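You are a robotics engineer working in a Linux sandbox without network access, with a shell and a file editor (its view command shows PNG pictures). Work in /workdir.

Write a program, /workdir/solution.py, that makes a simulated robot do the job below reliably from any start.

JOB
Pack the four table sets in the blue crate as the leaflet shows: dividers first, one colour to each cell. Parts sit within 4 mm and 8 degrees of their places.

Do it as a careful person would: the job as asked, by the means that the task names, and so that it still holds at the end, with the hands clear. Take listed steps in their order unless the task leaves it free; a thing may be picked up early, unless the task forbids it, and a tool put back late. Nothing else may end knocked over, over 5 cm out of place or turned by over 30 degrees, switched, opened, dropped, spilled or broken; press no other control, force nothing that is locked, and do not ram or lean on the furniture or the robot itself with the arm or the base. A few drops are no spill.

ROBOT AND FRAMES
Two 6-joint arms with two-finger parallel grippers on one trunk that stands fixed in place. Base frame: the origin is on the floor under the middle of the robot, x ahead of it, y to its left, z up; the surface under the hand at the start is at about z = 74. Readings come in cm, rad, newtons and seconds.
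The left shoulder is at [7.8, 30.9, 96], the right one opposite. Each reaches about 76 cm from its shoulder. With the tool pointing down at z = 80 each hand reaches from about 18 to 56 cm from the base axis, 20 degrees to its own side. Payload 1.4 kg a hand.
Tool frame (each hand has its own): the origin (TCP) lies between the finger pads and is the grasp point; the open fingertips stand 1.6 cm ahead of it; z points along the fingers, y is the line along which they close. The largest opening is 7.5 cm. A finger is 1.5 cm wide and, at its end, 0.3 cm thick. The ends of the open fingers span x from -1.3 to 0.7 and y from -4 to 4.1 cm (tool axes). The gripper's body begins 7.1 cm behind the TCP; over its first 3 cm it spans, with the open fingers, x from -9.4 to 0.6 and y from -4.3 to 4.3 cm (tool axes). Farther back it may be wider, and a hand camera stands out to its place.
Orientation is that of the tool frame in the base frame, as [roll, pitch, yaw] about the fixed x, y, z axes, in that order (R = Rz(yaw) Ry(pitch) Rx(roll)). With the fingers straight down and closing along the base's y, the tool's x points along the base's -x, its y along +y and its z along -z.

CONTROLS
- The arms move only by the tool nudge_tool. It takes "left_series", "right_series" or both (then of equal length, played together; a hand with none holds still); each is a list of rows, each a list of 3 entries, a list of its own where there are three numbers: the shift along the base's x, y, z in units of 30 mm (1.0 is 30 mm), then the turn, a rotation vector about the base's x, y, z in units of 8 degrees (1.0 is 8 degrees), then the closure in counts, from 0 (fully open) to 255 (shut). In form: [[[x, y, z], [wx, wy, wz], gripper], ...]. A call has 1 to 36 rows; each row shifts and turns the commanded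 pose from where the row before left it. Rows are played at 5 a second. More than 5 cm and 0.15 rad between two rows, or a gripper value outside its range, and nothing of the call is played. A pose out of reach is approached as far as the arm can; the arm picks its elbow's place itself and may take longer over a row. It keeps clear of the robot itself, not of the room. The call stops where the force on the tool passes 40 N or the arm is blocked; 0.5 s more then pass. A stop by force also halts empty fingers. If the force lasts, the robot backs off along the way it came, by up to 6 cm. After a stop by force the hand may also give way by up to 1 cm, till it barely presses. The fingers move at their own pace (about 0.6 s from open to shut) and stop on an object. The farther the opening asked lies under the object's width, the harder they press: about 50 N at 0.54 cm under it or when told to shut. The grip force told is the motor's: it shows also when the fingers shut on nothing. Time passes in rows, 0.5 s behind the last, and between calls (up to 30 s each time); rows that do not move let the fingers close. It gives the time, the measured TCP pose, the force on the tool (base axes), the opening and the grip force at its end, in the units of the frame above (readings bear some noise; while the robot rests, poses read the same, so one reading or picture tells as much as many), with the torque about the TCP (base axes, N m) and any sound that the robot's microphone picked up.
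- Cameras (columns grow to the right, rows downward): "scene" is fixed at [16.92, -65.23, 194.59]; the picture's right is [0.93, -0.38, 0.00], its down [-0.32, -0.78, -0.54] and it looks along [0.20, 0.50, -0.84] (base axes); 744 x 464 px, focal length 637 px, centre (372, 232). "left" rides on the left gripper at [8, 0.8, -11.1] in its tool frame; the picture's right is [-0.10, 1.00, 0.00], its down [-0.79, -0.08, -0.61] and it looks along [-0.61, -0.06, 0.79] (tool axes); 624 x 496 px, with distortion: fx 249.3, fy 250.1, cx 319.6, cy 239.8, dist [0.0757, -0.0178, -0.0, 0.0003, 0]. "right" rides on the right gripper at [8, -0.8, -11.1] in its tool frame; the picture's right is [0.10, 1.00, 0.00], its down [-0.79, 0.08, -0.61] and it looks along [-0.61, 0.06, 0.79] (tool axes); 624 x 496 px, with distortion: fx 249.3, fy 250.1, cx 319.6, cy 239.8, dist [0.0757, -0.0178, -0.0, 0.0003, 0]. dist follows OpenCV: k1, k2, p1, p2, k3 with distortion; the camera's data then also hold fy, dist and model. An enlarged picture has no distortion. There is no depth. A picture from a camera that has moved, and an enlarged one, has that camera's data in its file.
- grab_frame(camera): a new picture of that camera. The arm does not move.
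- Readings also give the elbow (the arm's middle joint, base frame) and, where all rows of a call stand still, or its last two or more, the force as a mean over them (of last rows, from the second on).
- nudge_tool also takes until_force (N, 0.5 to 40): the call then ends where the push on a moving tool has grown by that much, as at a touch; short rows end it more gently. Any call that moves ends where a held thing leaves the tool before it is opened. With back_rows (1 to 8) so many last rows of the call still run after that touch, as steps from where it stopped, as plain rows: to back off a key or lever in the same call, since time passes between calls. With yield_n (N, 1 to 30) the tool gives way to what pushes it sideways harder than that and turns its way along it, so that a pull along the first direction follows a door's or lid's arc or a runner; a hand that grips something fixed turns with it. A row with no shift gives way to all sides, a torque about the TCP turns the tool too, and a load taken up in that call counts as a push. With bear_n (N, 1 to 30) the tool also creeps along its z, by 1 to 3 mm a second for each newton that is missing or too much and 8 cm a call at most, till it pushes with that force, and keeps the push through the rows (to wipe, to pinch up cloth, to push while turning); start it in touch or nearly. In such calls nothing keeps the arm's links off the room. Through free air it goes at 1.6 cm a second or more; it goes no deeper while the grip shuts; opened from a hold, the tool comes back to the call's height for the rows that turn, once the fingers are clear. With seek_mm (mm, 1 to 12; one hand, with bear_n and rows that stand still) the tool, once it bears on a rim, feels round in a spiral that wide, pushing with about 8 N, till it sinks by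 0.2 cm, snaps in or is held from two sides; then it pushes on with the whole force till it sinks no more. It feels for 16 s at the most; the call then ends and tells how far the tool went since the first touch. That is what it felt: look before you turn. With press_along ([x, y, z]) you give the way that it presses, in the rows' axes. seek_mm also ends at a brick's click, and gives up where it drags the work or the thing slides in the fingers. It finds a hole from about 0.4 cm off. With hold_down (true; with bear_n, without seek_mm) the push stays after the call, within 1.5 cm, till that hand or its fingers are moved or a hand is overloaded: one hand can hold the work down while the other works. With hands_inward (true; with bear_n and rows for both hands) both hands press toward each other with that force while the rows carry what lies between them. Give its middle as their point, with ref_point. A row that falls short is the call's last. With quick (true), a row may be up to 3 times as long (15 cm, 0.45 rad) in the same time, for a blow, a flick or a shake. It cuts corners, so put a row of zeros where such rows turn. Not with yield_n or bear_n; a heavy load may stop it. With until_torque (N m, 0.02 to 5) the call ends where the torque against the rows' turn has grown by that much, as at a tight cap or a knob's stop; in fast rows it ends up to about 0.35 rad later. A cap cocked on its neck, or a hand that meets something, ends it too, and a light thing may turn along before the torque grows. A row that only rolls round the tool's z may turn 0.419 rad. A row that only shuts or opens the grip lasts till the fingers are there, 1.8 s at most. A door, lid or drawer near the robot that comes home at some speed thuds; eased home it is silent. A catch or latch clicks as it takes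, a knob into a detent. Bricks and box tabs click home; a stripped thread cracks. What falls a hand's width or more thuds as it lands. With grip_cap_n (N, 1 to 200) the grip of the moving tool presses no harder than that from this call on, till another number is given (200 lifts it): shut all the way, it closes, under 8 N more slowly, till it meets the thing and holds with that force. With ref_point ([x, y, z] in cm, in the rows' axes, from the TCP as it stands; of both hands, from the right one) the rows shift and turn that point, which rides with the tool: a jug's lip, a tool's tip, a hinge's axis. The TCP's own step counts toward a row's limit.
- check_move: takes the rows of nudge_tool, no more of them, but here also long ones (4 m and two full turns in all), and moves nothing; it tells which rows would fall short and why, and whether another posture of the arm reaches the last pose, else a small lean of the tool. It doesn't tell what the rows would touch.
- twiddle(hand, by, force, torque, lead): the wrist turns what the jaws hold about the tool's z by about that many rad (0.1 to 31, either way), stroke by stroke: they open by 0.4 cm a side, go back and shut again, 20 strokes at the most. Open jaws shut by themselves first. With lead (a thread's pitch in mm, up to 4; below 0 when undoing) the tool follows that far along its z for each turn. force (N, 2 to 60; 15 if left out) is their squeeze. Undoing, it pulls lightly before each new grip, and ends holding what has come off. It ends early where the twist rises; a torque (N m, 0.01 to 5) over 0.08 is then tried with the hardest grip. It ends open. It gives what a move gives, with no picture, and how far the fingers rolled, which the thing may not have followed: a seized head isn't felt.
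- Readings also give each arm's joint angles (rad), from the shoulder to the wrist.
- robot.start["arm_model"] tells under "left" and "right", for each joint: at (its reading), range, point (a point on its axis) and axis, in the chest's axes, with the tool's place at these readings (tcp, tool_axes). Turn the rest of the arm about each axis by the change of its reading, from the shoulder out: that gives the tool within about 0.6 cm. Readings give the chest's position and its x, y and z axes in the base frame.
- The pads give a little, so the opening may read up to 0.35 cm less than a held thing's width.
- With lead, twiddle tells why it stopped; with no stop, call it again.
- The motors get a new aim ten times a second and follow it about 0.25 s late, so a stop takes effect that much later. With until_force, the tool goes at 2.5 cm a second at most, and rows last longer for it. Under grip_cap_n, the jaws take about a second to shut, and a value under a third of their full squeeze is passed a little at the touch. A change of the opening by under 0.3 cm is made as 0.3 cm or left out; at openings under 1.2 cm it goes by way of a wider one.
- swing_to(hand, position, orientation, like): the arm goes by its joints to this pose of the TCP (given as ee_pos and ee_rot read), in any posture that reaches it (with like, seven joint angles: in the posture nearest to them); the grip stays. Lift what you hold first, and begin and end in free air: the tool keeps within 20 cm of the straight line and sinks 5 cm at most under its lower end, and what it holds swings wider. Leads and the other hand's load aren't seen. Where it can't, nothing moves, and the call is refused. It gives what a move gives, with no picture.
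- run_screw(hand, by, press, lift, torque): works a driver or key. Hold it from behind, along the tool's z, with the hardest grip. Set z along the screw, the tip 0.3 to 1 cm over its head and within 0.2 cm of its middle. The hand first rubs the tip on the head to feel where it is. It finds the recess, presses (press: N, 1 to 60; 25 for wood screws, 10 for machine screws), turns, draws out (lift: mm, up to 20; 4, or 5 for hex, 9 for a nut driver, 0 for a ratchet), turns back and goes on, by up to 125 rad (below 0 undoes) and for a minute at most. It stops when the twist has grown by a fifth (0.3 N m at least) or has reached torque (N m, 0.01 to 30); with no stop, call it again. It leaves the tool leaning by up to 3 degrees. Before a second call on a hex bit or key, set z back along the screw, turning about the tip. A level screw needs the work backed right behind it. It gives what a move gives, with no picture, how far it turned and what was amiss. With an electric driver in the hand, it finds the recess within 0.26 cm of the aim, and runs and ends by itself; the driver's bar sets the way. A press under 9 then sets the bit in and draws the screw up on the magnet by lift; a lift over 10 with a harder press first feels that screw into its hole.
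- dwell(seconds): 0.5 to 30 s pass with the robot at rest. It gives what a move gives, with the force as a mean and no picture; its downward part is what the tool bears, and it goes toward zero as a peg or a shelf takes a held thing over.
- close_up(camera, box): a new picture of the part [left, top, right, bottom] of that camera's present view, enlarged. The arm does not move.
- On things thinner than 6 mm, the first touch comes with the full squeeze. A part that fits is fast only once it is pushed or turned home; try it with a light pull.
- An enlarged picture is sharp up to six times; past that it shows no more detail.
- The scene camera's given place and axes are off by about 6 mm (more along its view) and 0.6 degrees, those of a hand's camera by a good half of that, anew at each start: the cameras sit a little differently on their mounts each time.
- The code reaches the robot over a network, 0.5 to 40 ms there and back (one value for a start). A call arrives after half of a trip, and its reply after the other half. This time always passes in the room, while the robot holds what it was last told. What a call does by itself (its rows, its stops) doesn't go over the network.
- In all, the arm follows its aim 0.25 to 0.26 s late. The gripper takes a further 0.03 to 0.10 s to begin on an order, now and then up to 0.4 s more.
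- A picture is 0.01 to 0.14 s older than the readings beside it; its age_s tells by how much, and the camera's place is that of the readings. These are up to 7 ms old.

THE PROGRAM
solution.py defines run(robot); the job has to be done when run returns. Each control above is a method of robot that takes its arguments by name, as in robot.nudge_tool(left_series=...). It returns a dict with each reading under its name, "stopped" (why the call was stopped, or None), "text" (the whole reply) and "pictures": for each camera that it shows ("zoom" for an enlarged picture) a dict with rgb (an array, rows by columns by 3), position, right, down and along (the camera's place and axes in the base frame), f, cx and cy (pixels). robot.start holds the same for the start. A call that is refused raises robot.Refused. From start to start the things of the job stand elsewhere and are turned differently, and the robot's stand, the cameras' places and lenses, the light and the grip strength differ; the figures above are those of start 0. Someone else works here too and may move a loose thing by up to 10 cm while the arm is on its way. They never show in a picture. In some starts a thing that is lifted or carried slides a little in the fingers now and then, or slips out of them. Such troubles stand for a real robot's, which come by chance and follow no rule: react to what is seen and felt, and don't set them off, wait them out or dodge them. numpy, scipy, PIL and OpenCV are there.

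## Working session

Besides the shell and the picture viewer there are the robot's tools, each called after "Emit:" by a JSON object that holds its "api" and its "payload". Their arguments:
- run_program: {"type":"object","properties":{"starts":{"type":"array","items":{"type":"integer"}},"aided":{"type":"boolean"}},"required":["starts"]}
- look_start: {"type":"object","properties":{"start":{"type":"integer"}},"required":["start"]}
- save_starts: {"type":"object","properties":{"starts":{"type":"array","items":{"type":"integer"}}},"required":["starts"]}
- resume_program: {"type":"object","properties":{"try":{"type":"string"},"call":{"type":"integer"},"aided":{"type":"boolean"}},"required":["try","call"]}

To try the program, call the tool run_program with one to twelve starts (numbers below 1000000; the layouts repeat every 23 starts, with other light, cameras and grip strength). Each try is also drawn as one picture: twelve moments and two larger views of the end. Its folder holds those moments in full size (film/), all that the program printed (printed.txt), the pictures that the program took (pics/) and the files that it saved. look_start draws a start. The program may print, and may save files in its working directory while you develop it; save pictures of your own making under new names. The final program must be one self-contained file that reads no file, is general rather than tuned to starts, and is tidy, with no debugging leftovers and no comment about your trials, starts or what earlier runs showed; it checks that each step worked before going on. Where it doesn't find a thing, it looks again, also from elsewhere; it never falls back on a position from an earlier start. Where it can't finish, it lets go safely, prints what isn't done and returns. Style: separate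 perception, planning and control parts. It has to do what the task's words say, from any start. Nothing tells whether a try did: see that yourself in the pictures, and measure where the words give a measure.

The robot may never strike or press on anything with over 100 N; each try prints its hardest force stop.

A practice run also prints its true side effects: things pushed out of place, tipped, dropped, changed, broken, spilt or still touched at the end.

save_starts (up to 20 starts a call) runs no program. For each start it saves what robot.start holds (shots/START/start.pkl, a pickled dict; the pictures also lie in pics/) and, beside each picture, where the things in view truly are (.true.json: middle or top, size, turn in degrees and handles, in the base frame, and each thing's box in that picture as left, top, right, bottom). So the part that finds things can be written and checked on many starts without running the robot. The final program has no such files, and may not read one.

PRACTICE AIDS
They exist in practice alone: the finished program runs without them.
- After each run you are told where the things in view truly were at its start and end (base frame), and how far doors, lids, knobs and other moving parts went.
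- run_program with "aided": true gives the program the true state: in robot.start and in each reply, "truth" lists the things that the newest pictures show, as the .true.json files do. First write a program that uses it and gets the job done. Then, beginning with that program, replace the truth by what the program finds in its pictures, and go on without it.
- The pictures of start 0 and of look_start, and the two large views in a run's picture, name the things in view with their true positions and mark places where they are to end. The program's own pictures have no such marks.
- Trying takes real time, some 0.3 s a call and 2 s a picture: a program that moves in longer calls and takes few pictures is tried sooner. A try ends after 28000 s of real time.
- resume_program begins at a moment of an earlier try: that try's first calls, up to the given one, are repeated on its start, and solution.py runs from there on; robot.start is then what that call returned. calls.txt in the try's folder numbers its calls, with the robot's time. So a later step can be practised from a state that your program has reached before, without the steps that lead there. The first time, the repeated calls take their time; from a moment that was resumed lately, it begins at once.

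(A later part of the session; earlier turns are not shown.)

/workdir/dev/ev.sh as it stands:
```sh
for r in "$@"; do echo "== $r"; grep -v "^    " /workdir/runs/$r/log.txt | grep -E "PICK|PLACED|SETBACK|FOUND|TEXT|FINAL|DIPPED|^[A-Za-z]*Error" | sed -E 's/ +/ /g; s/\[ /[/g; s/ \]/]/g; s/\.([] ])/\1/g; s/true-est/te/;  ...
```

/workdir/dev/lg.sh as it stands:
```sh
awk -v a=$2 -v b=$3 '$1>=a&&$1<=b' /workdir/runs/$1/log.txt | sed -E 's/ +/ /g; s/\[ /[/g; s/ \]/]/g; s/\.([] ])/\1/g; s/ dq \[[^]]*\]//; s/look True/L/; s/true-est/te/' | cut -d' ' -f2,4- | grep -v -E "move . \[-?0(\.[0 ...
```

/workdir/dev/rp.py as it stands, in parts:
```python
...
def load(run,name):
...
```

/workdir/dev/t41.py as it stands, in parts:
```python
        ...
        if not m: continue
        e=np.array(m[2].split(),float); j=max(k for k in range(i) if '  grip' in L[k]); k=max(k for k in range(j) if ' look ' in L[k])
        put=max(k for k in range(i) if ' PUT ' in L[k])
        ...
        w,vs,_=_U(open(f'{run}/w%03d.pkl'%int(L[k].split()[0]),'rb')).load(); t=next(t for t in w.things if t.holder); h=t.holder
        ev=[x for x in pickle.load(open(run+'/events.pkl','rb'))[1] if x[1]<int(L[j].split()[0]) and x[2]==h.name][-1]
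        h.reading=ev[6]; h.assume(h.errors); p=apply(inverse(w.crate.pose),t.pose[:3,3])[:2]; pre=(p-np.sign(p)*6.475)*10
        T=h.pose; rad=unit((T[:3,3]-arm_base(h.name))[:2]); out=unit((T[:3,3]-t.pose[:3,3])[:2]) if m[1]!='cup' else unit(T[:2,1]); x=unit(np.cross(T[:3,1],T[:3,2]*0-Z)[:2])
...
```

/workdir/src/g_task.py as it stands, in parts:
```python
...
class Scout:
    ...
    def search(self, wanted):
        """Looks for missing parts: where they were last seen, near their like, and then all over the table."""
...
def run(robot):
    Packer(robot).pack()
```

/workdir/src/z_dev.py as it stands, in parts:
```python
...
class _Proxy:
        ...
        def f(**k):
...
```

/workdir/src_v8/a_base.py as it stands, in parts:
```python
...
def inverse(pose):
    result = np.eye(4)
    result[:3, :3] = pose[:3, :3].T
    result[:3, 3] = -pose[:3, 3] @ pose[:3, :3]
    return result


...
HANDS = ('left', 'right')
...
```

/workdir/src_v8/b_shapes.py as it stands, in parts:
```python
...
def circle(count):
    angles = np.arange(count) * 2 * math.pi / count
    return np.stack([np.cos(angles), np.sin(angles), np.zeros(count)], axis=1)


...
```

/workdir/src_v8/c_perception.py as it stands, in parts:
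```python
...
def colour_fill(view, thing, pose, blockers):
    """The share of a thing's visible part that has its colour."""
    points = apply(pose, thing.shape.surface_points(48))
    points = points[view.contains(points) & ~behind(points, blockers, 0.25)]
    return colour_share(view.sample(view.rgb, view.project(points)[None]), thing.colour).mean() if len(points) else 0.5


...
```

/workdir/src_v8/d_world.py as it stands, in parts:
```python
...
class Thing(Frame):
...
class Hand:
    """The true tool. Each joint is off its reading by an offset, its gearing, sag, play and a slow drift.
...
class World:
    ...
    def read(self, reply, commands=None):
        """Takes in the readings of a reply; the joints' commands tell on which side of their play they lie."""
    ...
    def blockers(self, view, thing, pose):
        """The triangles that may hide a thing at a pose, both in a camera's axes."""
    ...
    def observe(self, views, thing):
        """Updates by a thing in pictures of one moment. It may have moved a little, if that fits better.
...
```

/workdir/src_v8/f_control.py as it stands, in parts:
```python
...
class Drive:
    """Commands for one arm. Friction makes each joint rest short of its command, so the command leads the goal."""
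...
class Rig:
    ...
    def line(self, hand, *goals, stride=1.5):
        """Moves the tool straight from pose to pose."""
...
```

```bash
cd /workdir; sed -n '1,/^def fit_outline/p' src/c_perception.py; grep -n "def colour_fill" -A14 src/c_perception.py; cat dev/rp.py
```

```text
# ======================================================================================================
# PERCEPTION
# ======================================================================================================

RANDOM = np.random.default_rng(1)
PROFILE_STEP = 0.5


def colour_share(rgb, colour):
    """How surely pixels have a colour, from 0 to 1."""
    red, green, blue = np.moveaxis(rgb + 10, -1, 0)
    if colour == 'green':
        return np.minimum(ramp(red / green, 0.93, 0.84), ramp(blue / green, 1.15, 1.04))
    if colour == 'blue':
        return np.minimum.reduce([ramp(red / blue, 0.72, 0.6), ramp(red / green, 0.9, 0.82),
                                  ramp(green / blue, 0.9, 0.8)])
    if colour == 'yellow':
        return np.minimum.reduce([ramp(blue / green, 0.7, 0.55), ramp(green / red, 0.58, 0.68),
                                  ramp(green / red, 1.1, 1.0)])
    if colour == 'red':
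        return np.minimum(ramp(green / red, 0.6, 0.48), ramp(blue / red, 0.7, 0.55))
    grey = np.minimum.reduce([ramp(red / green, 1.24, 1.14), ramp(red / green, 0.8, 0.88),
                              ramp(blue / green, 0.7, 0.8)])
    if colour == 'white':
        return np.minimum.reduce([grey, ramp(blue / green, 1.45, 1.3), ramp(green, 35, 55)])
    return ramp(green, 130, 100)


def blurred(image, width):
    return cv2.GaussianBlur(image, (0, 0), width)


def brightness(rgb):
    return rgb.mean(axis=-1) + 25


def ochre(rgb):
    return (rgb[..., 1] - rgb[..., 2]) / brightness(rgb)


class View:
    """A picture without distortion, with its camera's name and pose, and the arms' triangles in its axes."""

    def __init__(self, camera, picture, pose, robot):
        self.camera, self.pose, self.robot = camera, pose, robot
        self.rgb = np.asarray(picture['rgb'], np.float32)
        self.focal = picture['f']
        self.centre = np.array([picture['cx'], picture['cy']], float)
        self.size = np.array(self.rgb.shape[1::-1])

    def project(self, points):
        return points[..., :2] / np.maximum(points[..., 2:], 0.5) * self.focal + self.centre

    def rays(self, pixels):
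        return np.column_stack([(pixels - self.centre) / self.focal, np.ones(len(pixels))])

    def contains(self, points, margin=4):
        pixels = self.project(points)
        return (points[..., 2] > 2) & ((pixels > margin) & (pixels < self.size - 1 - margin)).all(axis=-1)

    @staticmethod
    def sample(image, pixels):
        pixels = np.clip(pixels, -1e4, 1e4).astype(np.float32)
        return cv2.remap(image, pixels, None, cv2.INTER_LINEAR, borderMode=cv2.BORDER_REPLICATE)

    def mask_of(self, triangles):
        """The pixels that triangles cover."""
        mask = np.zeros(self.rgb.shape[:2], np.uint8)
        for triangle in self.project(triangles[(triangles[..., 2] > 0.5).all(axis=1)]):
            cv2.fillConvexPoly(mask, triangle.round().astype(np.int32), 1)
        return cv2.dilate(mask, np.ones((3, 3), np.uint8)) > 0

    def nearness_of(self, triangles):
        """For each pixel, one over the depth of the highest triangle there."""
        triangles = triangles[(triangles[..., 2] > 0.5).all(axis=1)]
        triangles = triangles[np.argsort(triangles.mean(axis=1) @ self.pose[2, :3])]
        numbers = np.zeros(self.rgb.shape[:2], np.int32)
        for number, triangle in enumerate(self.project(triangles), 1):
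            cv2.fillConvexPoly(numbers, triangle.round().astype(np.int32), number)
        planes = np.vstack([0 * Z, np.linalg.pinv(triangles).sum(axis=2)])[numbers.ravel()]
        return (planes * self.rays(np.argwhere(numbers >= 0)[:, ::-1])).sum(axis=1).reshape(numbers.shape)

    def likeness(self, thing, distance):
        """For each pixel, how well it could show the thing's telling colour. The crate's covers what is in it."""
        smooth = blurred(self.rgb, 0.7)

        def disc(width):
            return cv2.getStructuringElement(cv2.MORPH_ELLIPSE, (int(width * self.focal / distance) + 2 | 1,) * 2)

        if thing.kind == 'crate':
            return cv2.morphologyEx(colour_share(smooth, thing.colour), cv2.MORPH_CLOSE, np.ones_like(disc(9)))
        if thing.colour != 'white':
            return colour_share(smooth, thing.colour)
        if thing.painted:
            ridges = ramp(cv2.morphologyEx(ochre(smooth), cv2.MORPH_TOPHAT, disc(0.9)), 0.04, 0.1)
            return cv2.dilate(ridges * ramp(smooth[..., 0] - smooth[..., 1], 0, 8), disc(0.3))
        light = np.log(brightness(smooth))
        return colour_share(smooth, 'white') * ramp(cv2.morphologyEx(light, cv2.MORPH_TOPHAT, disc(6)), 0.05, 0.25)


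# ------------------------------------------------------------------------------------------------------
# Fitting an outline to the edges in a picture
# ------------------------------------------------------------------------------------------------------

class Profiles:
    """The colours along the normals of an outline's points, and what they tell of edges; scale is in pixels per cm."""

    def __init__(self, view, pixels, across, scale, offsets):
        places = pixels[:, None] + offsets[:, None] * across[:, None]
        along = (across[:, ::-1] * (-1, 1) * np.maximum(0.16 * scale, 1.2)[:, None])[:, None]
        rgb = sum(view.sample(view.rgb, places + k * along) for k in np.linspace(-1, 1, 5)) / 5
        self.offsets, self.bead = offsets, BEAD_RADIUS * scale
        self.rgb = gaussian_filter1d(rgb, 1.0, axis=1)
        self.slope = gaussian_filter1d(rgb, 1.4, axis=1, order=1) / PROFILE_STEP / brightness(rgb)[..., None]

    def beside(self, values, distance):
        steps = np.rint(np.reshape(distance, (-1, 1)) / PROFILE_STEP).astype(int)
        return np.take_along_axis(values, np.clip(np.arange(len(self.offsets)) + steps, 0, len(self.offsets) - 1), 1)

    def sides(self, colour):
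        """How surely a colour lies just inside and just outside of each offset."""
        share = colour_share(self.rgb, colour)
        return self.beside(share, -2), self.beside(share, 2.5)

    def edges(self, thing, looks):
        """Gives, per offset, how well an edge of a thing there fits, and that edge's exact offset."""
        tests = {BORDER: self.border, SHADE: self.step_into_shade, GLAZE: self.glazed_edge,
                 BEAD: self.painted_bead if thing.painted else self.plain_bead}
        strength, match = sum((looks == look)[:, None] * np.array(tests[look](thing.colour)) for look in set(looks))
        before, after = self.beside(strength, -PROFILE_STEP), self.beside(strength, PROFILE_STEP)
        peaks = (strength > before) & (strength > after)
        fractions = peaks * (after - before) / np.maximum(4 * strength - 2 * (before + after), 1e-9)
        return peaks * match * strength / (strength + 0.04), self.offsets + PROFILE_STEP * fractions

    def border(self, colour):
        inside, outside = self.sides(colour)
        match = inside * (1 - (0.45 if colour == 'dark' else 1.0) * outside)
        if colour in DIVIDERS:
            # Over the crate, a divider's glossy side turns so bluish that only the crate's own blue tells its end.
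            inside, outside = self.sides('blue')
            match = np.maximum(match, 0.8 * outside * (1 - inside))
        return np.linalg.norm(self.slope, axis=2), match

    def step_into_shade(self, colour):
        return np.maximum(-self.slope.sum(axis=2) / 1.7 - 0.06, 0), np.maximum(*self.sides(colour))

    def glazed_edge(self, colour):
        """Glaze mirrors its surroundings, so any clear edge may be the one."""
        inside, outside = self.sides(colour)
        return np.maximum(np.linalg.norm(self.slope, axis=2) - 0.035, 0), 0.65 + 0.35 * (inside - 0.6 * outside)

    def painted_bead(self, _colour):
        tint = ochre(self.rgb)
        core = sum(self.beside(tint, k * self.bead) for k in np.linspace(-1, 1, 7)) / 7
        flanks = self.beside(tint, -self.bead - 2), self.beside(tint, self.bead + 2)
        return np.maximum(core - sum(flanks) / 2, 0), ramp(core - np.maximum(*flanks), 0.01, 0.06)

    def plain_bead(self, colour):
        """Two edges that run on side by side, next to the vessel's smooth inside, which may lie in deep shade."""
        contrast = np.linalg.norm(gaussian_filter1d(self.slope, 0.8, axis=0), axis=2)
        both = np.sqrt(self.beside(contrast, -self.bead) * self.beside(contrast, self.bead))
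        unrest = (self.beside(contrast, -2 * self.bead - 2) + self.beside(contrast, -3 * self.bead - 3)) / 2
        glaze = np.maximum(colour_share(self.rgb, colour), 0.6 * ramp(brightness(self.rgb), 50, 40))
        return np.maximum(both - unrest - 0.05, 0), self.beside(glaze, -self.bead - 2)


def vote(evidence, offsets, jacobian, spread, tolerance):
    """The twist, among random ones, that puts the most outline points near fitting edges."""
    root, best = np.linalg.cholesky(spread), np.zeros((1, 6))
    for width in (1.2, 0.5, 0.25):
        reach = max(1.0, tolerance * width) / PROFILE_STEP
        near = gaussian_filter1d(maximum_filter1d(evidence, int(2 * reach) | 1, axis=1), reach / 2, axis=1)
        trials = np.concatenate([best, np.resize(best, (500, 6)) + width * RANDOM.standard_normal((500, 6))])
        places = np.rint((trials @ root.T @ jacobian.T - offsets[0]) / PROFILE_STEP).astype(int)
        scores = near[np.arange(len(near)), np.clip(places, 0, len(offsets) - 1)].mean(axis=1)
        best = trials[np.argsort(0.004 * (trials ** 2).sum(axis=1) - scores)[:10]]
    return root @ best[0]


# A fitted pose in the camera's axes. The edges alone ask for the twist that solves information @ twist = pull.
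# Of count visible points the share quality lies on edges; surprise is the squared deviation from the expected pose.
Sighting = namedtuple('Sighting', 'pose information pull quality count surprise')


def visible_outline(view, thing, pose, blockers):
    outline = thing.outline(inverse(pose)[:3, 3])
    points = apply(pose, outline.points)
    shown = view.contains(points)
    shown[shown] = ~behind(points[shown], blockers, 0.25)
    return part_of(outline, shown)


def colour_fill(view, thing, pose, blockers):
    """The share of a thing's visible part that has its colour."""
    points = apply(pose, thing.shape.surface_points(48))
    points = points[view.contains(points) & ~behind(points, blockers, 0.25)]
    return colour_share(view.sample(view.rgb, view.project(points)[None]), thing.colour).mean() if len(points) else 0.5


def fit_outline(view, thing, expected, spread, blockers, start=None):
195:def colour_fill(view, thing, pose, blockers):
196-    """The share of a thing's visible part that has its colour."""
197-    points = apply(pose, thing.shape.surface_points(48))
198-    points = points[view.contains(points) & ~behind(points, blockers, 0.25)]
199-    return colour_share(view.sample(view.rgb, view.project(points)[None]), thing.colour).mean() if len(points) else 0.5
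200-
201-
202-def fit_outline(view, thing, expected, spread, blockers, start=None):
203-    """Fits a thing's pose near the expected one, whose twist has the covariance spread. None if too little shows."""
204-    prior = np.zeros((7, 7))
205-    prior[:6, :6], prior[6, 6] = np.linalg.inv(spread), 1.0
206-    pose, doubt = (expected, spread) if start is None else (start, spread / 9)
207-    for step in range(5):
208-        points, normals, looks = visible_outline(view, thing, pose, blockers)
209-        if len(points) < 14:
exec(open('/workdir/dev/h.py').read())
class _U(pickle.Unpickler):
    def find_class(s,m,n):
        return globals()[n] if n in globals() and not m.startswith(('numpy','scipy','coll')) else super().find_class(m,n)
def load(run,name):
    run='/workdir/runs/'+run
    w,vs,extra=_U(open(f'{run}/{name}.pkl','rb')).load()
    for t in w.things: t.shape=SHAPES.get(t.kind) or DIVIDERS[t.colour]
    for t in w.things: vars(t).setdefault('conviction',math.inf)
    vars(w).setdefault('mishaps',[])
    files=sorted(glob.glob(run+'/pics/*zoom.png'),key=lambda f:int(f.split('/')[-1].split('_')[0])); V=[]
    for k,n,cam,pose,robot in vs:
        v=View(cam,loadpic(files[k]),pose,robot); v.n=n; V.append(v)
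    return w,V,extra
def overlay(w,view,k=1,gain=1.3,extra=[]):
    it=[]
    for t,P,c in [(t,t.pose,(255,0,255)) for t in w.things]+[(t,P,(0,255,255)) for t,P in extra]:
        pose=inverse(view.pose)@P
        o=visible_outline(view,t,pose,w.blockers(view,t,pose)); it.append((apply(pose,o.points),c,''))
    im=draw(view,it,k,gain); cv2.putText(im,str(getattr(view,'n','')),(5,20),0,.7,(0,255,255),2); return im
def CUP(wall,rim=(2.75,5.65)): SHAPES['cup']=Vessel(wall,rim)
```

```bash
cd /workdir; cat > dev/t42.py <<'EOF'
# colour fill of the subject at the look before a pick
exec(open('/workdir/dev/rp.py').read())
import re
from multiprocessing import Pool
def job(run):
    L=open('/workdir/runs/'+run+'/log.txt').read().split('\n'); R=[]
    for i,l in enumerate(L):
        m=re.search(r'PICK .(dis|bow|cup|spo)',l)
        if not m: continue
        j=next(k for k in range(i,len(L)) if 'move' in L[k] or 'SETBACK' in L[k])
        if 'look True' not in L[j+1]: continue
        n=int(L[j+1].split()[0]); w,V,(t,_)=load(run,'w%03d'%n)
        v=V[0]; w.observe(V,t); pose=inverse(v.pose)@t.pose; b=w.blockers(v,t,pose)
        R.append((t.kind,t.colour,*[colour_fill(v,Thing(t.kind,c),pose,b) for c in ('green','white')],run[-3:],n))
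    return R
R=sum(Pool(8).map(job,[r.split('/')[-1] for a in sys.argv[1:] for r in sorted(glob.glob('/workdir/runs/'+a))]),[])
for k in ('dish','bowl','cup','spoon'):
    for c in ('green','white'):
        A=sorted([r for r in R if r[:2]==(k,c)],key=lambda r:(r[2]-r[3])*(1 if c=='green' else -1))
        print(k,c,len(A),' '.join('%.2f/%.2f(%s:%d)'%r[2:] for r in A[:5]),'median %.2f/%.2f'%A[len(A)//2][2:4])
EOF
python3 dev/t42.py '025_*' '028_*' '029_*'
```

```text
dish green 53 0.85/0.12(190:191) 0.91/0.16(199:262) 0.91/0.14(190:150) 0.90/0.09(200:333) 0.94/0.12(208:194) median 0.95/0.06
dish white 51 0.00/0.79(187:197) 0.00/0.80(210:268) 0.00/0.80(190:228) 0.00/0.80(184:237) 0.00/0.81(199:182) median 0.00/0.87
bowl green 43 0.75/0.12(210:299) 0.71/0.08(184:353) 0.73/0.08(189:399) 0.74/0.09(187:240) 0.76/0.11(199:372) median 0.79/0.08
bowl white 36 0.01/0.63(196:391) 0.00/0.65(199:289) 0.00/0.67(203:250) 0.00/0.67(210:342) 0.00/0.68(187:313) median 0.00/0.76
cup green 36 0.57/0.49(184:515) 0.62/0.42(203:430) 0.47/0.22(145:425) 0.66/0.41(184:443) 0.56/0.30(206:479) median 0.69/0.34
cup white 42 0.00/0.20(189:456) 0.00/0.24(199:397) 0.00/0.26(159:397) 0.00/0.36(199:473) 0.00/0.38(189:512) median 0.00/0.64
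spoon green 46 0.00/0.91(190:677) 0.00/0.77(190:644) 0.00/0.69(190:707) 0.23/0.67(199:608) 0.30/0.52(159:542) median 0.57/0.39
spoon white 40 0.62/0.31(190:749) 0.02/0.58(187:622) 0.01/0.61(193:479) 0.00/0.60(210:653) 0.01/0.62(156:554) median 0.00/0.86
```

```bash
cd /workdir; grep -n "\.cloud" src/[a-y]*.py | cut -c1-170; grep -n "colour_fill" src/*.py | cut -c1-150; cat dev/t6.py; sh dev/ev.sh 029_start196 029_start197 029_start210 | grep -v -E "dis[0-9]" | cut -c1-190
```

```text
src/b_shapes.py:87:        self.cloud = points[np.unique((points / 0.3).round(), axis=0, return_index=True)[1]]
src/d_world.py:361:        if not view.contains(apply(expected, thing.shape.cloud[::10])).any():
src/e_planning.py:156:        self.points = np.concatenate([apply(pose, shape.cloud) for pose, shape in bodies] + list(clouds))
src/c_perception.py:195:def colour_fill(view, thing, pose, blockers):
src/d_world.py:448:            filled = colour_fill(view, thing, sighting.pose, self.blockers(view, thing, sighting.pose))
exec(open('/workdir/dev/h.py').read())
def truth_world(s):
    st=pickle.load(open(f'/workdir/shots/{s}/start.pkl','rb')); w=World(st)
    for t in json.load(open(f'/workdir/shots/{s}/pics/000_scene.true.json'))['things']:
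        k,c,T=truth_pose(t); w.put(Thing(k,c),T,spread_of(.1,.01))
    w.crate=w.things[0]
    y=w.of_kind('divider','yellow')[0].pose@turn('z',90*DEG)
    if y[0,0]<0: y=y@turn('z',math.pi)
    for k,c,T in [('bowl',c,y@shift(a,b)) for c,a,b in(('white',-22,9.5),('green',-9.8,9.5),('green',-22,-2.3),('white',-9.8,-2.3))]+[('spoon',c,y@shift(a,-12.8)) for c,a in(('white',-23.85),('green',-18.25),('white',-12.65),('green',-7.05))]+[('cup','green',shift(*(a*w.of_kind('cup','white')[0].pose[:3,3]+(1-a)*w.of_kind('cup','white')[1].pose[:3,3]))) for a in(1/3,2/3)]:
        if all(np.linalg.norm(t.pose[:3,3]-T[:3,3])>5 for t in w.of_kind(k,c)): w.put(Thing(k,c),T,spread_of(.1,.01))
    return w
def gs(h): return '(o%.0f t%.0f l%.0f e%.2f)'%(h.grasp.holding[0,3],180-tilt_of(h.grasp.holding)/DEG,abs(math.asin(h.tool[2,1]))/DEG,h.hand.reading_for(h.tool)[2])
def packer(w):
    p=Packer.__new__(Packer); p.world=w; p.steps=leaflet_steps(w.crate); p.latest=None; p.handler=Handler(w,None,None); return p
if __name__=='__main__':
  for s in map(int,sys.argv[2:]):
    w=truth_world(s); t0=time.time(); out=''; p=packer(w)
    while (pl:=p.open_places()):
        t,g,_=p.choose(pl); o=' '+t.kind[0]
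        if t.kind[:3] in sys.argv[1]:
          for rests in (p.rests_for(t.kind),[]):
            c=Router(w,t).best_route(g,rests)
            if not c.take: o+='XXXX'; break
            o+='%s%.1f'%(c.take.hand.name[0].upper(),c.take.cost+c.put.cost)+'H'*(c.put.hand is not c.take.hand)
            if t.kind=='divider': o+=gs(c.take)+gs(c.put)*(c.put.hand is not c.take.hand)
            elif t.kind=='spoon': o+='e'*(c.take.grasp.entry_gap>5)
            elif t.kind=='cup': o+='t%.0f'%(180-tilt_of(c.take.grasp.holding)/DEG)
            if c.stop is g: break
            w.put(t,c.stop.pose,spread_of(.1,.01),c.stop.parent); o+='>'
          out+=o
        if t.parent is None: p.handler.vacated.append((t.kind,Frame(t.pose)))
        w.put(t,g.pose,spread_of(.1,.01),w.crate)
    print(s,w.crate.pose[:2,3].round().astype(int),out,'%.0fs'%(time.time()-t0),flush=True)
== 029_start196
45 FOUND 19 {}
46 PICK ydiv13 r c1.6 off-5.2 tilt35 lean-5 elbow1.02 | 58 SETBACK the yellow divider has stuck
60 PICK ydiv13 r c1.7 off-5.2 tilt35 lean-2 elbow0.92 | 113 PLACED ydiv13 [0.7 -0.1 -0] tilt0.4 misfit0.15 stag [0 0] 
114 PICK rdiv17 r c2.6 off-4.9 tilt45 lean-8 elbow0.84 | 172 PLACED rdiv17 [-0.1 0.2 -0] tilt0.5 misfit0.08 stag [0 0] 
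285 PICK wbow5 r c0.0 off-0.3 tilt35 lean-14 elbow1.75 | 290 SETBACK the white bowl is not where it was
300 FOUND 19 {}
301 PICK gbow7 l c0.0 off-0.7 tilt15 lean-14 elbow1.15 | 322 PLACED gbow7 [1.1 1.2 0.2] tilt0.3 misfit0.43 stag [-0.6 0.8] 
322 PICK wbow2 l c0.0 off-0.7 tilt15 lean-14 elbow1.70 | 345 PLACED wbow2 [0.5 -0.4 0.1] tilt0.0 misfit0.17 stag [1.4 -1.3] 
346 PICK gbow12 l c0.0 off-0.7 tilt15 lean-14 elbow1.16 | 367 PLACED gbow12 [-1.2 -2.8 -0.1] tilt0.0 misfit0.77 stag [-1.5 -0.8] 
367 PICK gbow12 l c0.0 off-0.7 tilt15 lean-14 elbow2.17 | 388 PLACED gbow12 [-1.5 -2.7 -0] tilt0.0 misfit0.77 stag [-1.6 -0.8] 
389 PICK wbow18 r c0.0 off-0.3 tilt35 lean-14 elbow1.35 | 411 PLACED wbow18 [0.1 -0.7 -0] tilt0.3 misfit0.15 stag [0.2 -0.5] 
412 PICK wcup9 l c0.4 off-0.4 tilt35 lean-0 elbow1.15 | 433 PLACED wcup9 [-0.9 1 0.3] tilt0.3 misfit0.34 stag [0.1 -0.4] 
434 PICK wcup1 l c0.8 off-0.5 tilt24 lean-0 elbow1.35 | 456 PLACED wcup1 [-0.2 -2.4 0] tilt0.4 misfit0.65 stag [-0.1 -0.5] 
456 PICK gcup6 l c0.7 off-0.5 tilt24 lean-0 elbow1.24 | 475 PLACED gcup6 [1.8 -0.9 0.2] tilt0.8 misfit0.44 stag [1.4 1] 
476 PICK gcup15 l c0.3 off-0.5 tilt24 lean-0 elbow1.05 | 497 PLACED gcup15 [-1.2 -4.3 0.2] tilt1.0 misfit1.13 stag [-1.4 -2.7] 
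497 PICK gcup15 l c0.6 off-0.5 tilt12 lean1 elbow1.79 | 520 PLACED gcup15 [0.4 -2.1 0] tilt1.0 misfit0.51 stag [-1.3 -2.7] 
521 PICK gspo16 r c1.8 off-0.8 tilt20 lean0 elbow1.65 | 549 PLACED gspo16 [1.5 0.2 -0.1] tilt0.6 misfit0.40 stag [0 0] 
550 PICK gspo16 l c0.0 off0.3 tilt33 lean-3 elbow2.26 | 580 PLACED gspo16 [0.2 0.1 -0.1] tilt0.4 misfit0.32 stag [0 0] 
581 PICK wspo14 l c0.0 off0.3 tilt52 lean-3 elbow1.10 | 615 PLACED wspo14 [-0.6 -0.3 -0.1] tilt1.6 misfit0.46 stag [0 0] 
616 PICK wspo11 r c0.6 off0.3 tilt43 lean3 elbow1.60 | 643 PLACED wspo11 [-0.6 -0.9 -0] tilt1.7 misfit0.48 stag [0 0] 
644 PICK gspo10 r c0.0 off0.3 tilt6 lean-3 elbow1.91 | 673 PLACED gspo10 [-0.6 -0.6 0.1] tilt1.2 misfit0.46 stag [0 0] 
677 FINAL look_over moved wcup1:0.1 gcup6:0.2 wcup9:0.2 gspo10:0.6 wspo11:0.2 wspo14:0.1 gcup15:0.3 gspo16:0.4
679 FINAL ydiv:0.19/2 rdiv:0.18/1 gdis:0.33/2 wdis:0.46/2 wdis:0.13/2 gdis:0.44/2 gbow:0.44/1 wbow:0.15/1 wbow:0.12/2 gbow:0.74/2 gcup:0.30/1 wcup:0.40/1 wcup:0.81/1 gcup:0.61/2 gspo:0.22/1 
== 029_start197
54 FOUND 19 {}
55 PICK ydiv16 r c1.4 off-9.9 tilt45 lean-2 elbow0.99 | 70 PICK ydiv16 l c0.5 off-5.7 tilt8 lean44 elbow2.29 | 161 PLACED ydiv16 [0.4 0.2 0.2] tilt0.3 misfit0.13 stag [0 0] 
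162 PICK rdiv15 r c2.9 off-9.9 tilt45 lean-8 elbow0.84 | 181 PICK rdiv15 l c0.5 off-5.7 tilt8 lean45 elbow2.34 | 226 PLACED rdiv15 [-0.3 -0.3 -0] tilt0.0 misfit0.10 stag [0 0] 
363 PICK wbow11 l c0.0 off-0.7 tilt15 lean-14 elbow1.48 | 391 PLACED wbow11 [-0.6 2.8 0.2] tilt0.1 misfit0.70 stag [-2.1 0.6] 
392 PICK gbow10 l c0.0 off-0.7 tilt15 lean-14 elbow1.10 | 418 PLACED gbow10 [-0.1 3.4 0.1] tilt0.3 misfit0.87 stag [1 1.6] 
418 PICK gbow10 l c0.0 off-0.7 tilt15 lean-14 elbow1.70 | 448 PLACED gbow10 [0.9 3.2 0.1] tilt0.3 misfit0.86 stag [1.1 1.5] 
448 PICK gbow10 l c0.0 off-0.7 tilt15 lean-14 elbow1.69 | 476 PLACED gbow10 [-0.5 2.5 0.1] tilt0.3 misfit0.64 stag [1.2 1.4] 
477 PICK wbow5 l c0.0 off-0.7 tilt15 lean-14 elbow1.09 | 504 PLACED wbow5 [0.8 -0.1 0.1] tilt0.1 misfit0.20 stag [-0.1 -0.8] 
505 PICK gbow14 l c0.0 off-0.7 tilt15 lean-14 elbow1.30 | 525 PLACED gbow14 [0.9 3.2 -0] tilt0.1 misfit0.84 stag [0.6 3.1] 
525 PICK gbow14 l c0.0 off-0.7 tilt15 lean-14 elbow2.33 | 549 PLACED gbow14 [0.9 2.1 -0] tilt0.1 misfit0.59 stag [0.6 3.1] 
549 PICK wcup13 l c0.7 off-0.3 tilt44 lean-1 elbow1.16 | 583 PLACED wcup13 [-1.4 -15.1 0.1] tilt0.8 misfit3.68 stag [0.8 0] 
583 PICK wcup13 l c0.0 off-0.5 tilt12 lean-1 elbow2.11 | 625 PLACED wcup13 [0.3 -2.9 0.1] tilt0.8 misfit0.84 stag [0.8 0] 
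625 PICK wcup13 l c0.5 off-0.5 tilt12 lean-0 elbow2.04 | 655 PLACED wcup13 [0.5 0.8 0] tilt0.8 misfit0.15 stag [0.8 -0] 
656 PICK gcup8 l c0.4 off-0.4 tilt35 lean0 elbow1.16 | 678 PLACED gcup8 [0.8 1.7 0.1] tilt1.3 misfit0.40 stag [-0.8 2.3] 
679 PICK gcup6 l c1.0 off-0.5 tilt24 lean-0 elbow1.03 | 702 PLACED gcup6 [1.5 1.9 0.5] tilt0.9 misfit0.50 stag [0.9 2.2] 
702 PICK wcup0 l c0.7 off-0.5 tilt24 lean-0 elbow1.25 | 724 PLACED wcup0 [0.4 0.4 0] tilt0.8 misfit0.10 stag [-0.5 2.4] 
726 PICK gspo17 r c1.8 off-0.8 tilt20 lean0 elbow1.62 | 753 PLACED gspo17 [1.1 0.4 -0.1] tilt0.5 misfit0.44 stag [0 0] 
754 PICK gspo17 l c0.0 off0.3 tilt33 lean-3 elbow2.39 | 780 PLACED gspo17 [0.5 -1.1 0.1] tilt1.7 misfit0.30 stag [0 0] 
781 PICK wspo7 l c0.0 off0.3 tilt43 lean-3 elbow1.16 | 818 PLACED wspo7 [-0.4 1.1 -0] tilt1.0 misfit0.53 stag [0 0] 
819 PICK wspo9 r c0.4 off0.3 tilt52 lean3 elbow1.61 | 847 PLACED wspo9 [-0.4 -0.4 -0] tilt0.5 misfit0.33 stag [0 0] 
848 PICK gspo12 r c0.0 off0.4 tilt10 lean3 elbow1.81 | 875 PLACED gspo12 [-0.2 -0.6 -0] tilt0.3 misfit0.20 stag [0 0] 
879 FINAL look_over moved wcup0:0.1 gcup6:0.3 wspo7:0.2 gcup8:0.4 wspo9:0.6 gspo12:0.4 wcup13:0.1 gspo17:0.4
881 FINAL ydiv:0.17/1 rdiv:0.20/1 gdis:0.45/2 wdis:0.52/2 wdis:0.24/2 gdis:0.81/2 gbow:0.60/3 wbow:0.60/1 wbow:0.17/1 gbow:0.56/2 gcup:0.42/1 wcup:0.16/1 wcup:0.11/3 gcup:0.55/1 gspo:0.41/1 
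== 029_start210
45 FOUND 19 {}
46 PICK ydiv10 r c0.0 off-3.2 tilt8 lean0 elbow1.28 | 113 PLACED ydiv10 [0.5 0 0.1] tilt0.7 misfit0.19 stag [0 0] 
113 PICK rdiv17 r c0.4 off-3.2 tilt8 lean-2 elbow1.09 | 155 PLACED rdiv17 [0 0.2 0.1] tilt0.2 misfit0.04 stag [0 0] 
297 PICK gbow12 l c0.0 off-0.7 tilt15 lean-14 elbow1.13 | 318 PLACED gbow12 [0.9 1 0.2] tilt0.5 misfit0.35 stag [0.2 0.3] 
319 PICK wbow3 r c0.0 off-0.7 tilt15 lean-14 elbow1.67 | 340 PLACED wbow3 [2 -1.5 0.1] tilt0.2 misfit0.62 stag [0.3 -2.4] 
340 PICK wbow6 r c0.0 off0.7 tilt15 lean14 elbow2.13 | 363 PLACED wbow6 [-0.2 -1.3 0.1] tilt0.2 misfit0.34 stag [-1.9 -0.5] 
364 PICK gbow4 r c0.0 off-0.7 tilt15 lean-14 elbow1.97 | 387 PLACED gbow4 [1.3 -2.6 -0.2] tilt0.3 misfit0.69 stag [1.5 -3.5] 
388 PICK wcup2 l c0.6 off-0.5 tilt24 lean-0 elbow1.70 | 409 PLACED wcup2 [0 0.2 0.1] tilt0.4 misfit0.06 stag [-0.4 -1.3] 
409 PICK gcup5 l c0.1 off-0.6 tilt0 lean-0 elbow1.27 | 430 PLACED gcup5 [1.5 -1 0.3] tilt0.9 misfit0.47 stag [1.1 0.9] 
431 PICK gcup11 l c0.0 off-0.5 tilt12 lean0 elbow1.29 | 451 PLACED gcup11 [-0.1 -3.9 0.4] tilt0.9 misfit0.89 stag [1 -2.8] 
453 PICK gcup11 r c0.5 off-0.6 tilt0 lean1 elbow1.54 | 472 PLACED gcup11 [-0.8 -2.2 -0.2] tilt1.6 misfit0.39 stag [0.9 -2.9] 
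473 PICK wcup9 l c0.0 off-0.5 tilt12 lean0 elbow1.11 | 494 PLACED wcup9 [0.9 -1.2 0.2] tilt0.3 misfit0.38 stag [1.8 -1.6] 
495 PICK gspo15 r c0.1 off0.3 tilt20 lean-3 elbow1.60 | 528 PLACED gspo15 [-0.5 0.9 -0] tilt1.0 misfit0.45 stag [0 0] 
529 PICK gspo15 l c1.8 off-0.7 tilt33 lean0 elbow1.62 | 558 PLACED gspo15 [0.1 -0.3 -0] tilt2.0 misfit0.84 stag [0 0] 
559 PICK wspo13 r c0.0 off0.3 tilt6 lean-3 elbow2.34 | 589 PLACED wspo13 [0.8 0.1 0] tilt0.1 misfit0.25 stag [0 0] 
590 PICK wspo13 r c0.4 off0.3 tilt33 lean3 elbow1.77 | 617 PLACED wspo13 [-0.1 -0.6 0.1] tilt1.0 misfit0.79 stag [0 0] 
618 PICK wspo8 r c0.0 off0.3 tilt6 lean-3 elbow1.85 | 648 PLACED wspo8 [0.7 -0.3 0.1] tilt0.6 misfit0.29 stag [0 0] 
649 PICK wspo8 l c0.1 off0.3 tilt6 lean-3 elbow1.50 | 681 PLACED wspo8 [-0 -1.1 0.2] tilt1.3 misfit0.22 stag [0 0] 
682 PICK gspo14 r c0.0 off0.3 tilt6 lean-3 elbow2.10 | 713 PLACED gspo14 [-0.5 -0.1 -0.1] tilt1.5 misfit0.62 stag [0 0] 
717 FINAL look_over moved wcup2:0.2 gcup5:0.1 wspo8:0.1 wcup9:0.1 gcup11:0.3 wspo13:0.6 gspo14:0.7 gspo15:0.6
719 FINAL ydiv:0.24/1 rdiv:0.21/1 gdis:0.13/2 wdis:0.57/3 wdis:0.61/2 gdis:0.88/2 gbow:0.35/1 wbow:0.37/1 wbow:0.57/1 gbow:0.66/1 gcup:0.41/1 wcup:0.11/1 wcup:0.28/1 gcup:0.25/2 gspo:0.50/1 
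```

```bash
cd /workdir; sh dev/lg.sh 029_start197 556 583 150; python3 - <<'EOF'
s=open('/workdir/dev/t41.py').read()
s=s.replace("e=np.array(m[2].split(),float);","sg=re.search(r'stag \\[([^]]*)\\]',l); sg=np.array(sg[1].split(),float)/2 if sg else np.zeros(2); e=np.array(m[2].split(),float)[:2]-sg;").replace("*6.475)*10","*6.475)*10-sg")
open('/workdir/dev/t41.py','w').write(s)
EOF
python3 dev/t41.py '029_*' 2>/dev/null
```

```text
557 move l [-0.18 -0.11 -0.81] miss [0.2 0.8 5.8] F [-2 -2 2] 7.49
558 move l [-0.13 -0.08 -0.57] miss [-1.4 -1.1 -3.6] F [-5 -3 1] 7.49
559 grip 0 -> 5.47 49.4
560 move l [0.03 -0.07 6.48] miss [-0.3 -3.1 3.5] F [1 1 -4] 5.47
560 PUT wcup13 [-6.47 6.47 1.7] cost 2.1 elbow 2.61
561 move l [-19.59 -34.44 0.93] miss [-0.7 -2.6 -1.3] F [6 2 0] 5.47
562 L l:89/111,91/124 | d [-0.7 -1.6 0.1 -1.6 1.6 -1] 
563 move l [-0.1 0.08 -5.67] miss [-0.5 -2.6 0.6] F [0 2 4] 5.47
566 L s:103/103,0/0 l:97/103,62/99 r:82/84,56/59 | d [-2.7 0.3 1 0.1 -0.6 0.2] 
567 move l [1.05 0.18 0.64] miss [0.5 -1.1 0.2] F [-1 2 2] 5.47
570 move l [-0.71 -0.06 -1.46] miss [-0.4 -1.9 0.1] F [-1 0 3] 5.47
571 move l [0.3 0.02 0.59] miss [-1 -2.7 -1.1] F [4 1 -5] 5.47
572 move l [0.09 0.41 -0.05] miss [0.2 -0.8 0.1] F [1 2 0] 5.47
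574 move l [-0.2 -0.01 -0.4] miss [0.5 -2 1.4] F [-4 2 3] 5.47
575 move l [0.29 0.01 0.59] miss [-0 -1.8 0.3] F [3 1 -5] 5.47
576 move l [-0.02 0.33 -0.08] miss [-1.3 -0.8 -1.1] F [1 2 -2] 5.47
578 move l [-0.32 -0.01 -0.65] miss [0.8 -2.9 2.4] F [0 1 3] 5.47
579 move l [-0.15 -0 -0.3] miss [0.3 -2.4 1] F [-2 2 4] 5.47
580 grip 6.8 -> 6.77 0.1
581 move l [-0.15 -0.49 4.68] miss [0.7 -3 0.4] F [0 1 -4] 6.8
583 L l:90/114,43/72 r:89/92,54/61 | d [6 -14 0.1 -0.7 -0.4 -0] 
583 PLACED wcup13 [-1.4 -15.1 0.1] tilt 0.8 misfit 3.68 stag [0.8 0] 
583 PICK wcup13 left cost 0.0 [38.01 26.89 75.75] off -0.5 tilt 12 lean -1 elbow 2.11
dis 22 tilt,toolx,out,rad,tan | pre x,out,rad | norm, vs pre
  mean [33.33  0.13  0.4  -0.36  0.21 -0.94 -1.17  1.29  1.56  2.25]
  sd   [0.   1.47 0.94 1.22 1.25 1.12 1.24 1.2  0.88 1.09]
  corr [np.float64(0.56), np.float64(0.45), np.float64(0.4), np.float64(nan)] worst [1.8 1.8 1.9 2.1 2.4 2.6 3.  3.9]
bow 26 tilt,toolx,out,rad,tan | pre x,out,rad | norm, vs pre
  mean [15.97 -0.15  0.48 -0.28  0.68 -1.02 -0.89  1.09  1.77  2.31]
  sd   [4.15 1.31 1.48 1.15 1.5  1.03 0.85 1.19 0.99 1.01]
  corr [np.float64(0.29), np.float64(0.33), np.float64(0.53), np.float64(0.16)] worst [2.4 2.4 2.5 2.5 2.7 3.6 3.7 4.2]
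cup 20 tilt,toolx,out,rad,tan | pre x,out,rad | norm, vs pre
  mean [20.7  -0.2  -0.97  0.3  -1.22 -0.6  -0.51  0.15  2.18  2.03]
  sd   [10.71  1.71  3.2   0.95  3.41  1.66  1.36  1.1   3.06  1.98]
  corr [np.float64(0.7), np.float64(0.71), np.float64(0.13), np.float64(-0.19)] worst [ 1.5  1.7  1.8  2.2  2.6  2.9  3.  15.2]
```

```bash
cd /workdir; grep -E "move l" runs/029_start197/log.txt | awk '$1>150' | sed -E 's/ +/ /g; s/\[ /[/g' | awk '{n=split($0,a,/[][]/); split(a[2],v," "); split(a[4],m," "); split(a[6],d," "); if (v[1]^2+v[2]^2+v[3]^2>30) printf "%s:%.0f/%d ", $1, m[2], d[1]}'; echo; grep -E "SETBACK|TEXT" runs/029_start197/log.txt | cut -c1-100; python3 - <<'EOF'
import cv2,numpy as np
ims=[cv2.resize(cv2.imread(f'/workdir/runs/029_start197/ov{n}.jpg'),(624,496)) for n in (562,565,566,582,583,585)]
cv2.imwrite('/tmp/m.png',np.vstack([np.hstack(ims[:3]),np.hstack(ims[3:])]))
EOF
```

```text
162:-1/4 178:-0/2 182:0/-1 195:1/-1 227:1/-3 237:-1/0 238:1/3 259:-0/0 261:-1/1 269:-1/3 270:-1/1 272:-2/3 283:0/1 287:-0/1 288:0/0 295:0/1 296:2/-2 309:0/0 324:-0/1 325:0/1 334:0/2 335:0/1 358:-0/0 362:-1/0 364:-0/0 371:1/-4 372:2/-1 393:-3/-1 401:1/-4 402:0/2 427:1/0 458:1/1 478:-6/3 488:1/-3 489:-2/6 492:-1/6 506:-2/2 512:2/-4 513:-1/6 515:-0/3 534:2/-1 550:-0/0 560:-3/4 561:-3/9 563:-3/9 592:-2/5 595:-1/3 636:-0/1 639:-2/4 657:-1/2 666:-1/1 667:-2/6 669:-0/0 680:-0/2 688:-0/1 689:-2/3 691:0/0 703:0/1 712:-0/1 713:-0/-1 726:-4/10 756:-2/4 758:-1/0 764:-0/2 765:0/-1 778:-0/1 783:-4/-2 785:-4/-4 793:-0/-2 794:-3/10 816:-1/7 819:-3/13 848:-4/15 
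 257  397.7 SETBACK the left hand has met something
 285  450.2 SETBACK the left hand has met something
 322  507.1 SETBACK the left hand has met something
 360  570.5 SETBACK the left hand has met something
```

View /tmp/m.png

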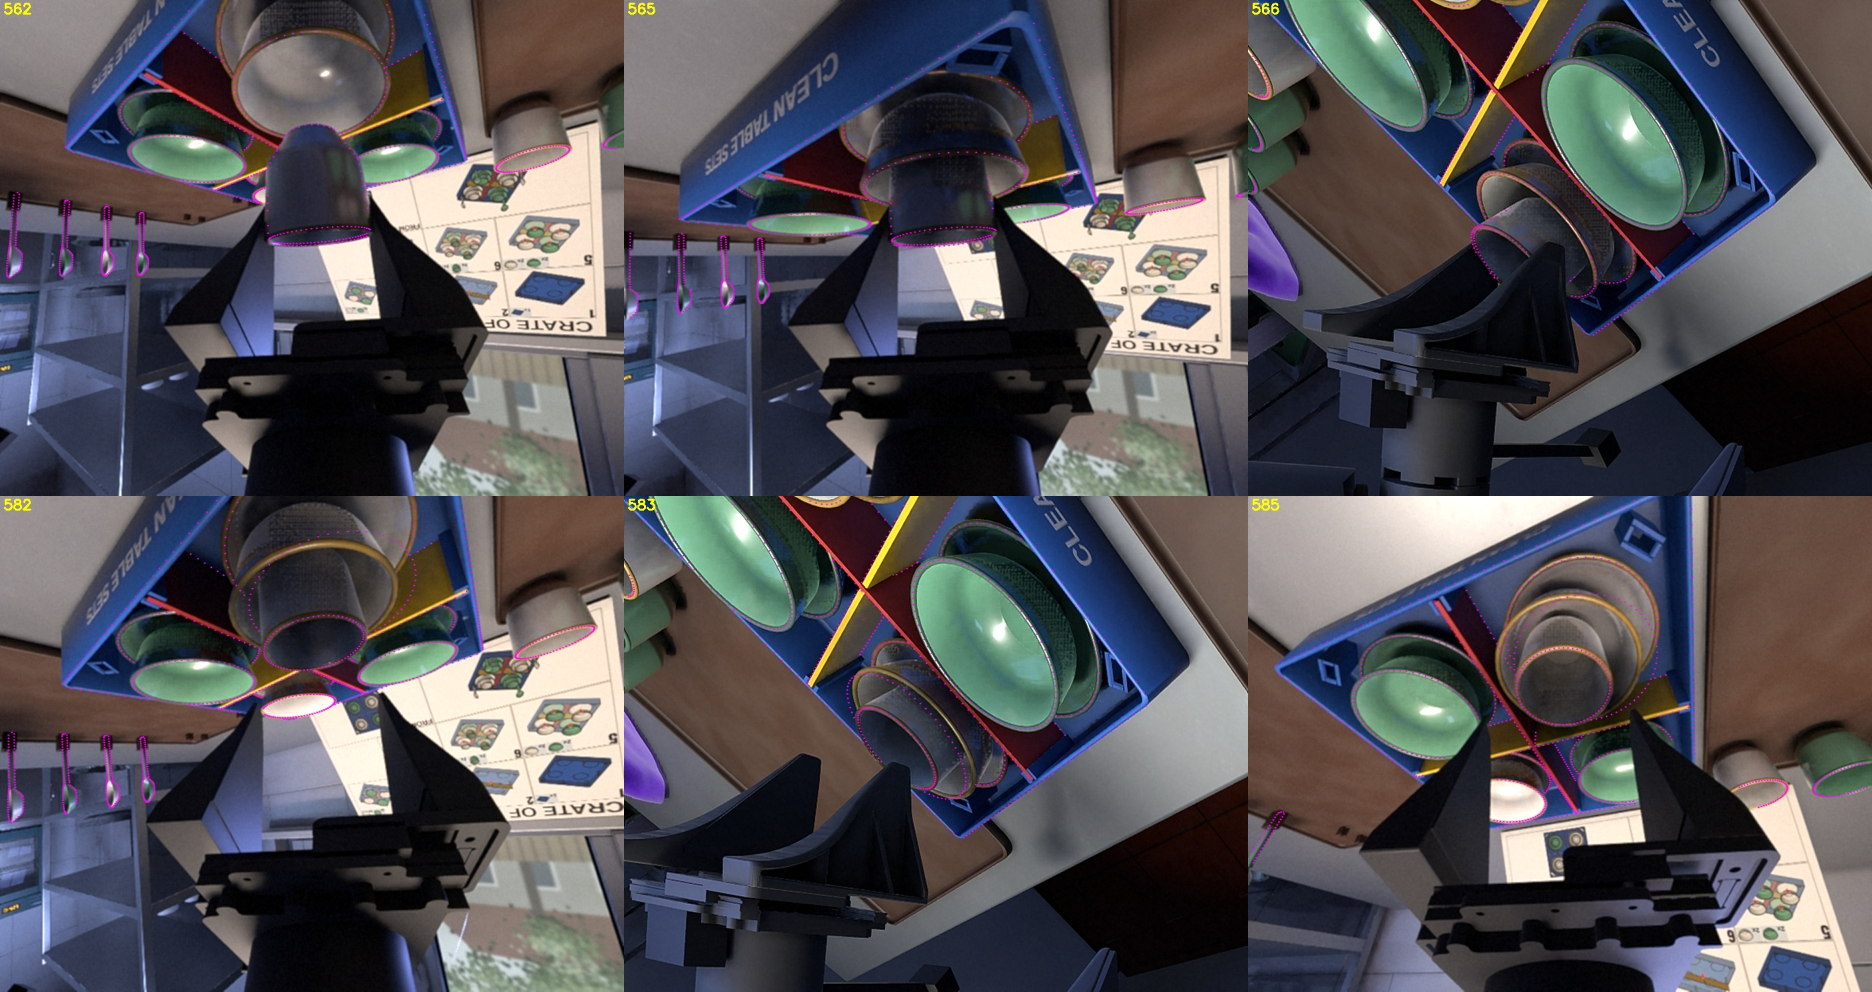

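```bash
cd /workdir; cat > dev/t43.py <<'EOF'
# offset of the true command from the believed one, over time
exec(open('/workdir/dev/h.py').read())
runs=[r for a in sys.argv[1:] for r in sorted(glob.glob('/workdir/runs/'+a))]
W,H=900,110; im=np.full((H*len(runs),2*W,3),255,np.uint8)
for i,run in enumerate(runs):
    EV=pickle.load(open(run+'/events.pkl','rb'))[1]
    for j,name in enumerate(HANDS):
        h=Hand(name); d=Drive(h); R=[]
        for _,n,nm,q0,goal,cmd,got,head in EV:
            if nm!=name: continue
            ok=head*(got-q0)>0.01
            if ok[0]: R.append((n,head[0],(got-cmd)[0]*1000))
        y0=i*H+H//2; cv2.line(im,(j*W,y0),(j*W+W-10,y0),(200,200,200)); cv2.putText(im,run[-12:]+name,(j*W,i*H+12),0,.4,(0,0,0))
        for n,s,v in R: cv2.circle(im,(j*W+n,int(y0-np.clip(v,-17,17)*3)),2,(255,0,0) if s>0 else (0,0,255),-1)
cv2.imwrite('/tmp/m.png',im)
EOF
python3 dev/t43.py '028_*' '029_start19*' '029_start210'
```

```text
(no output)
```

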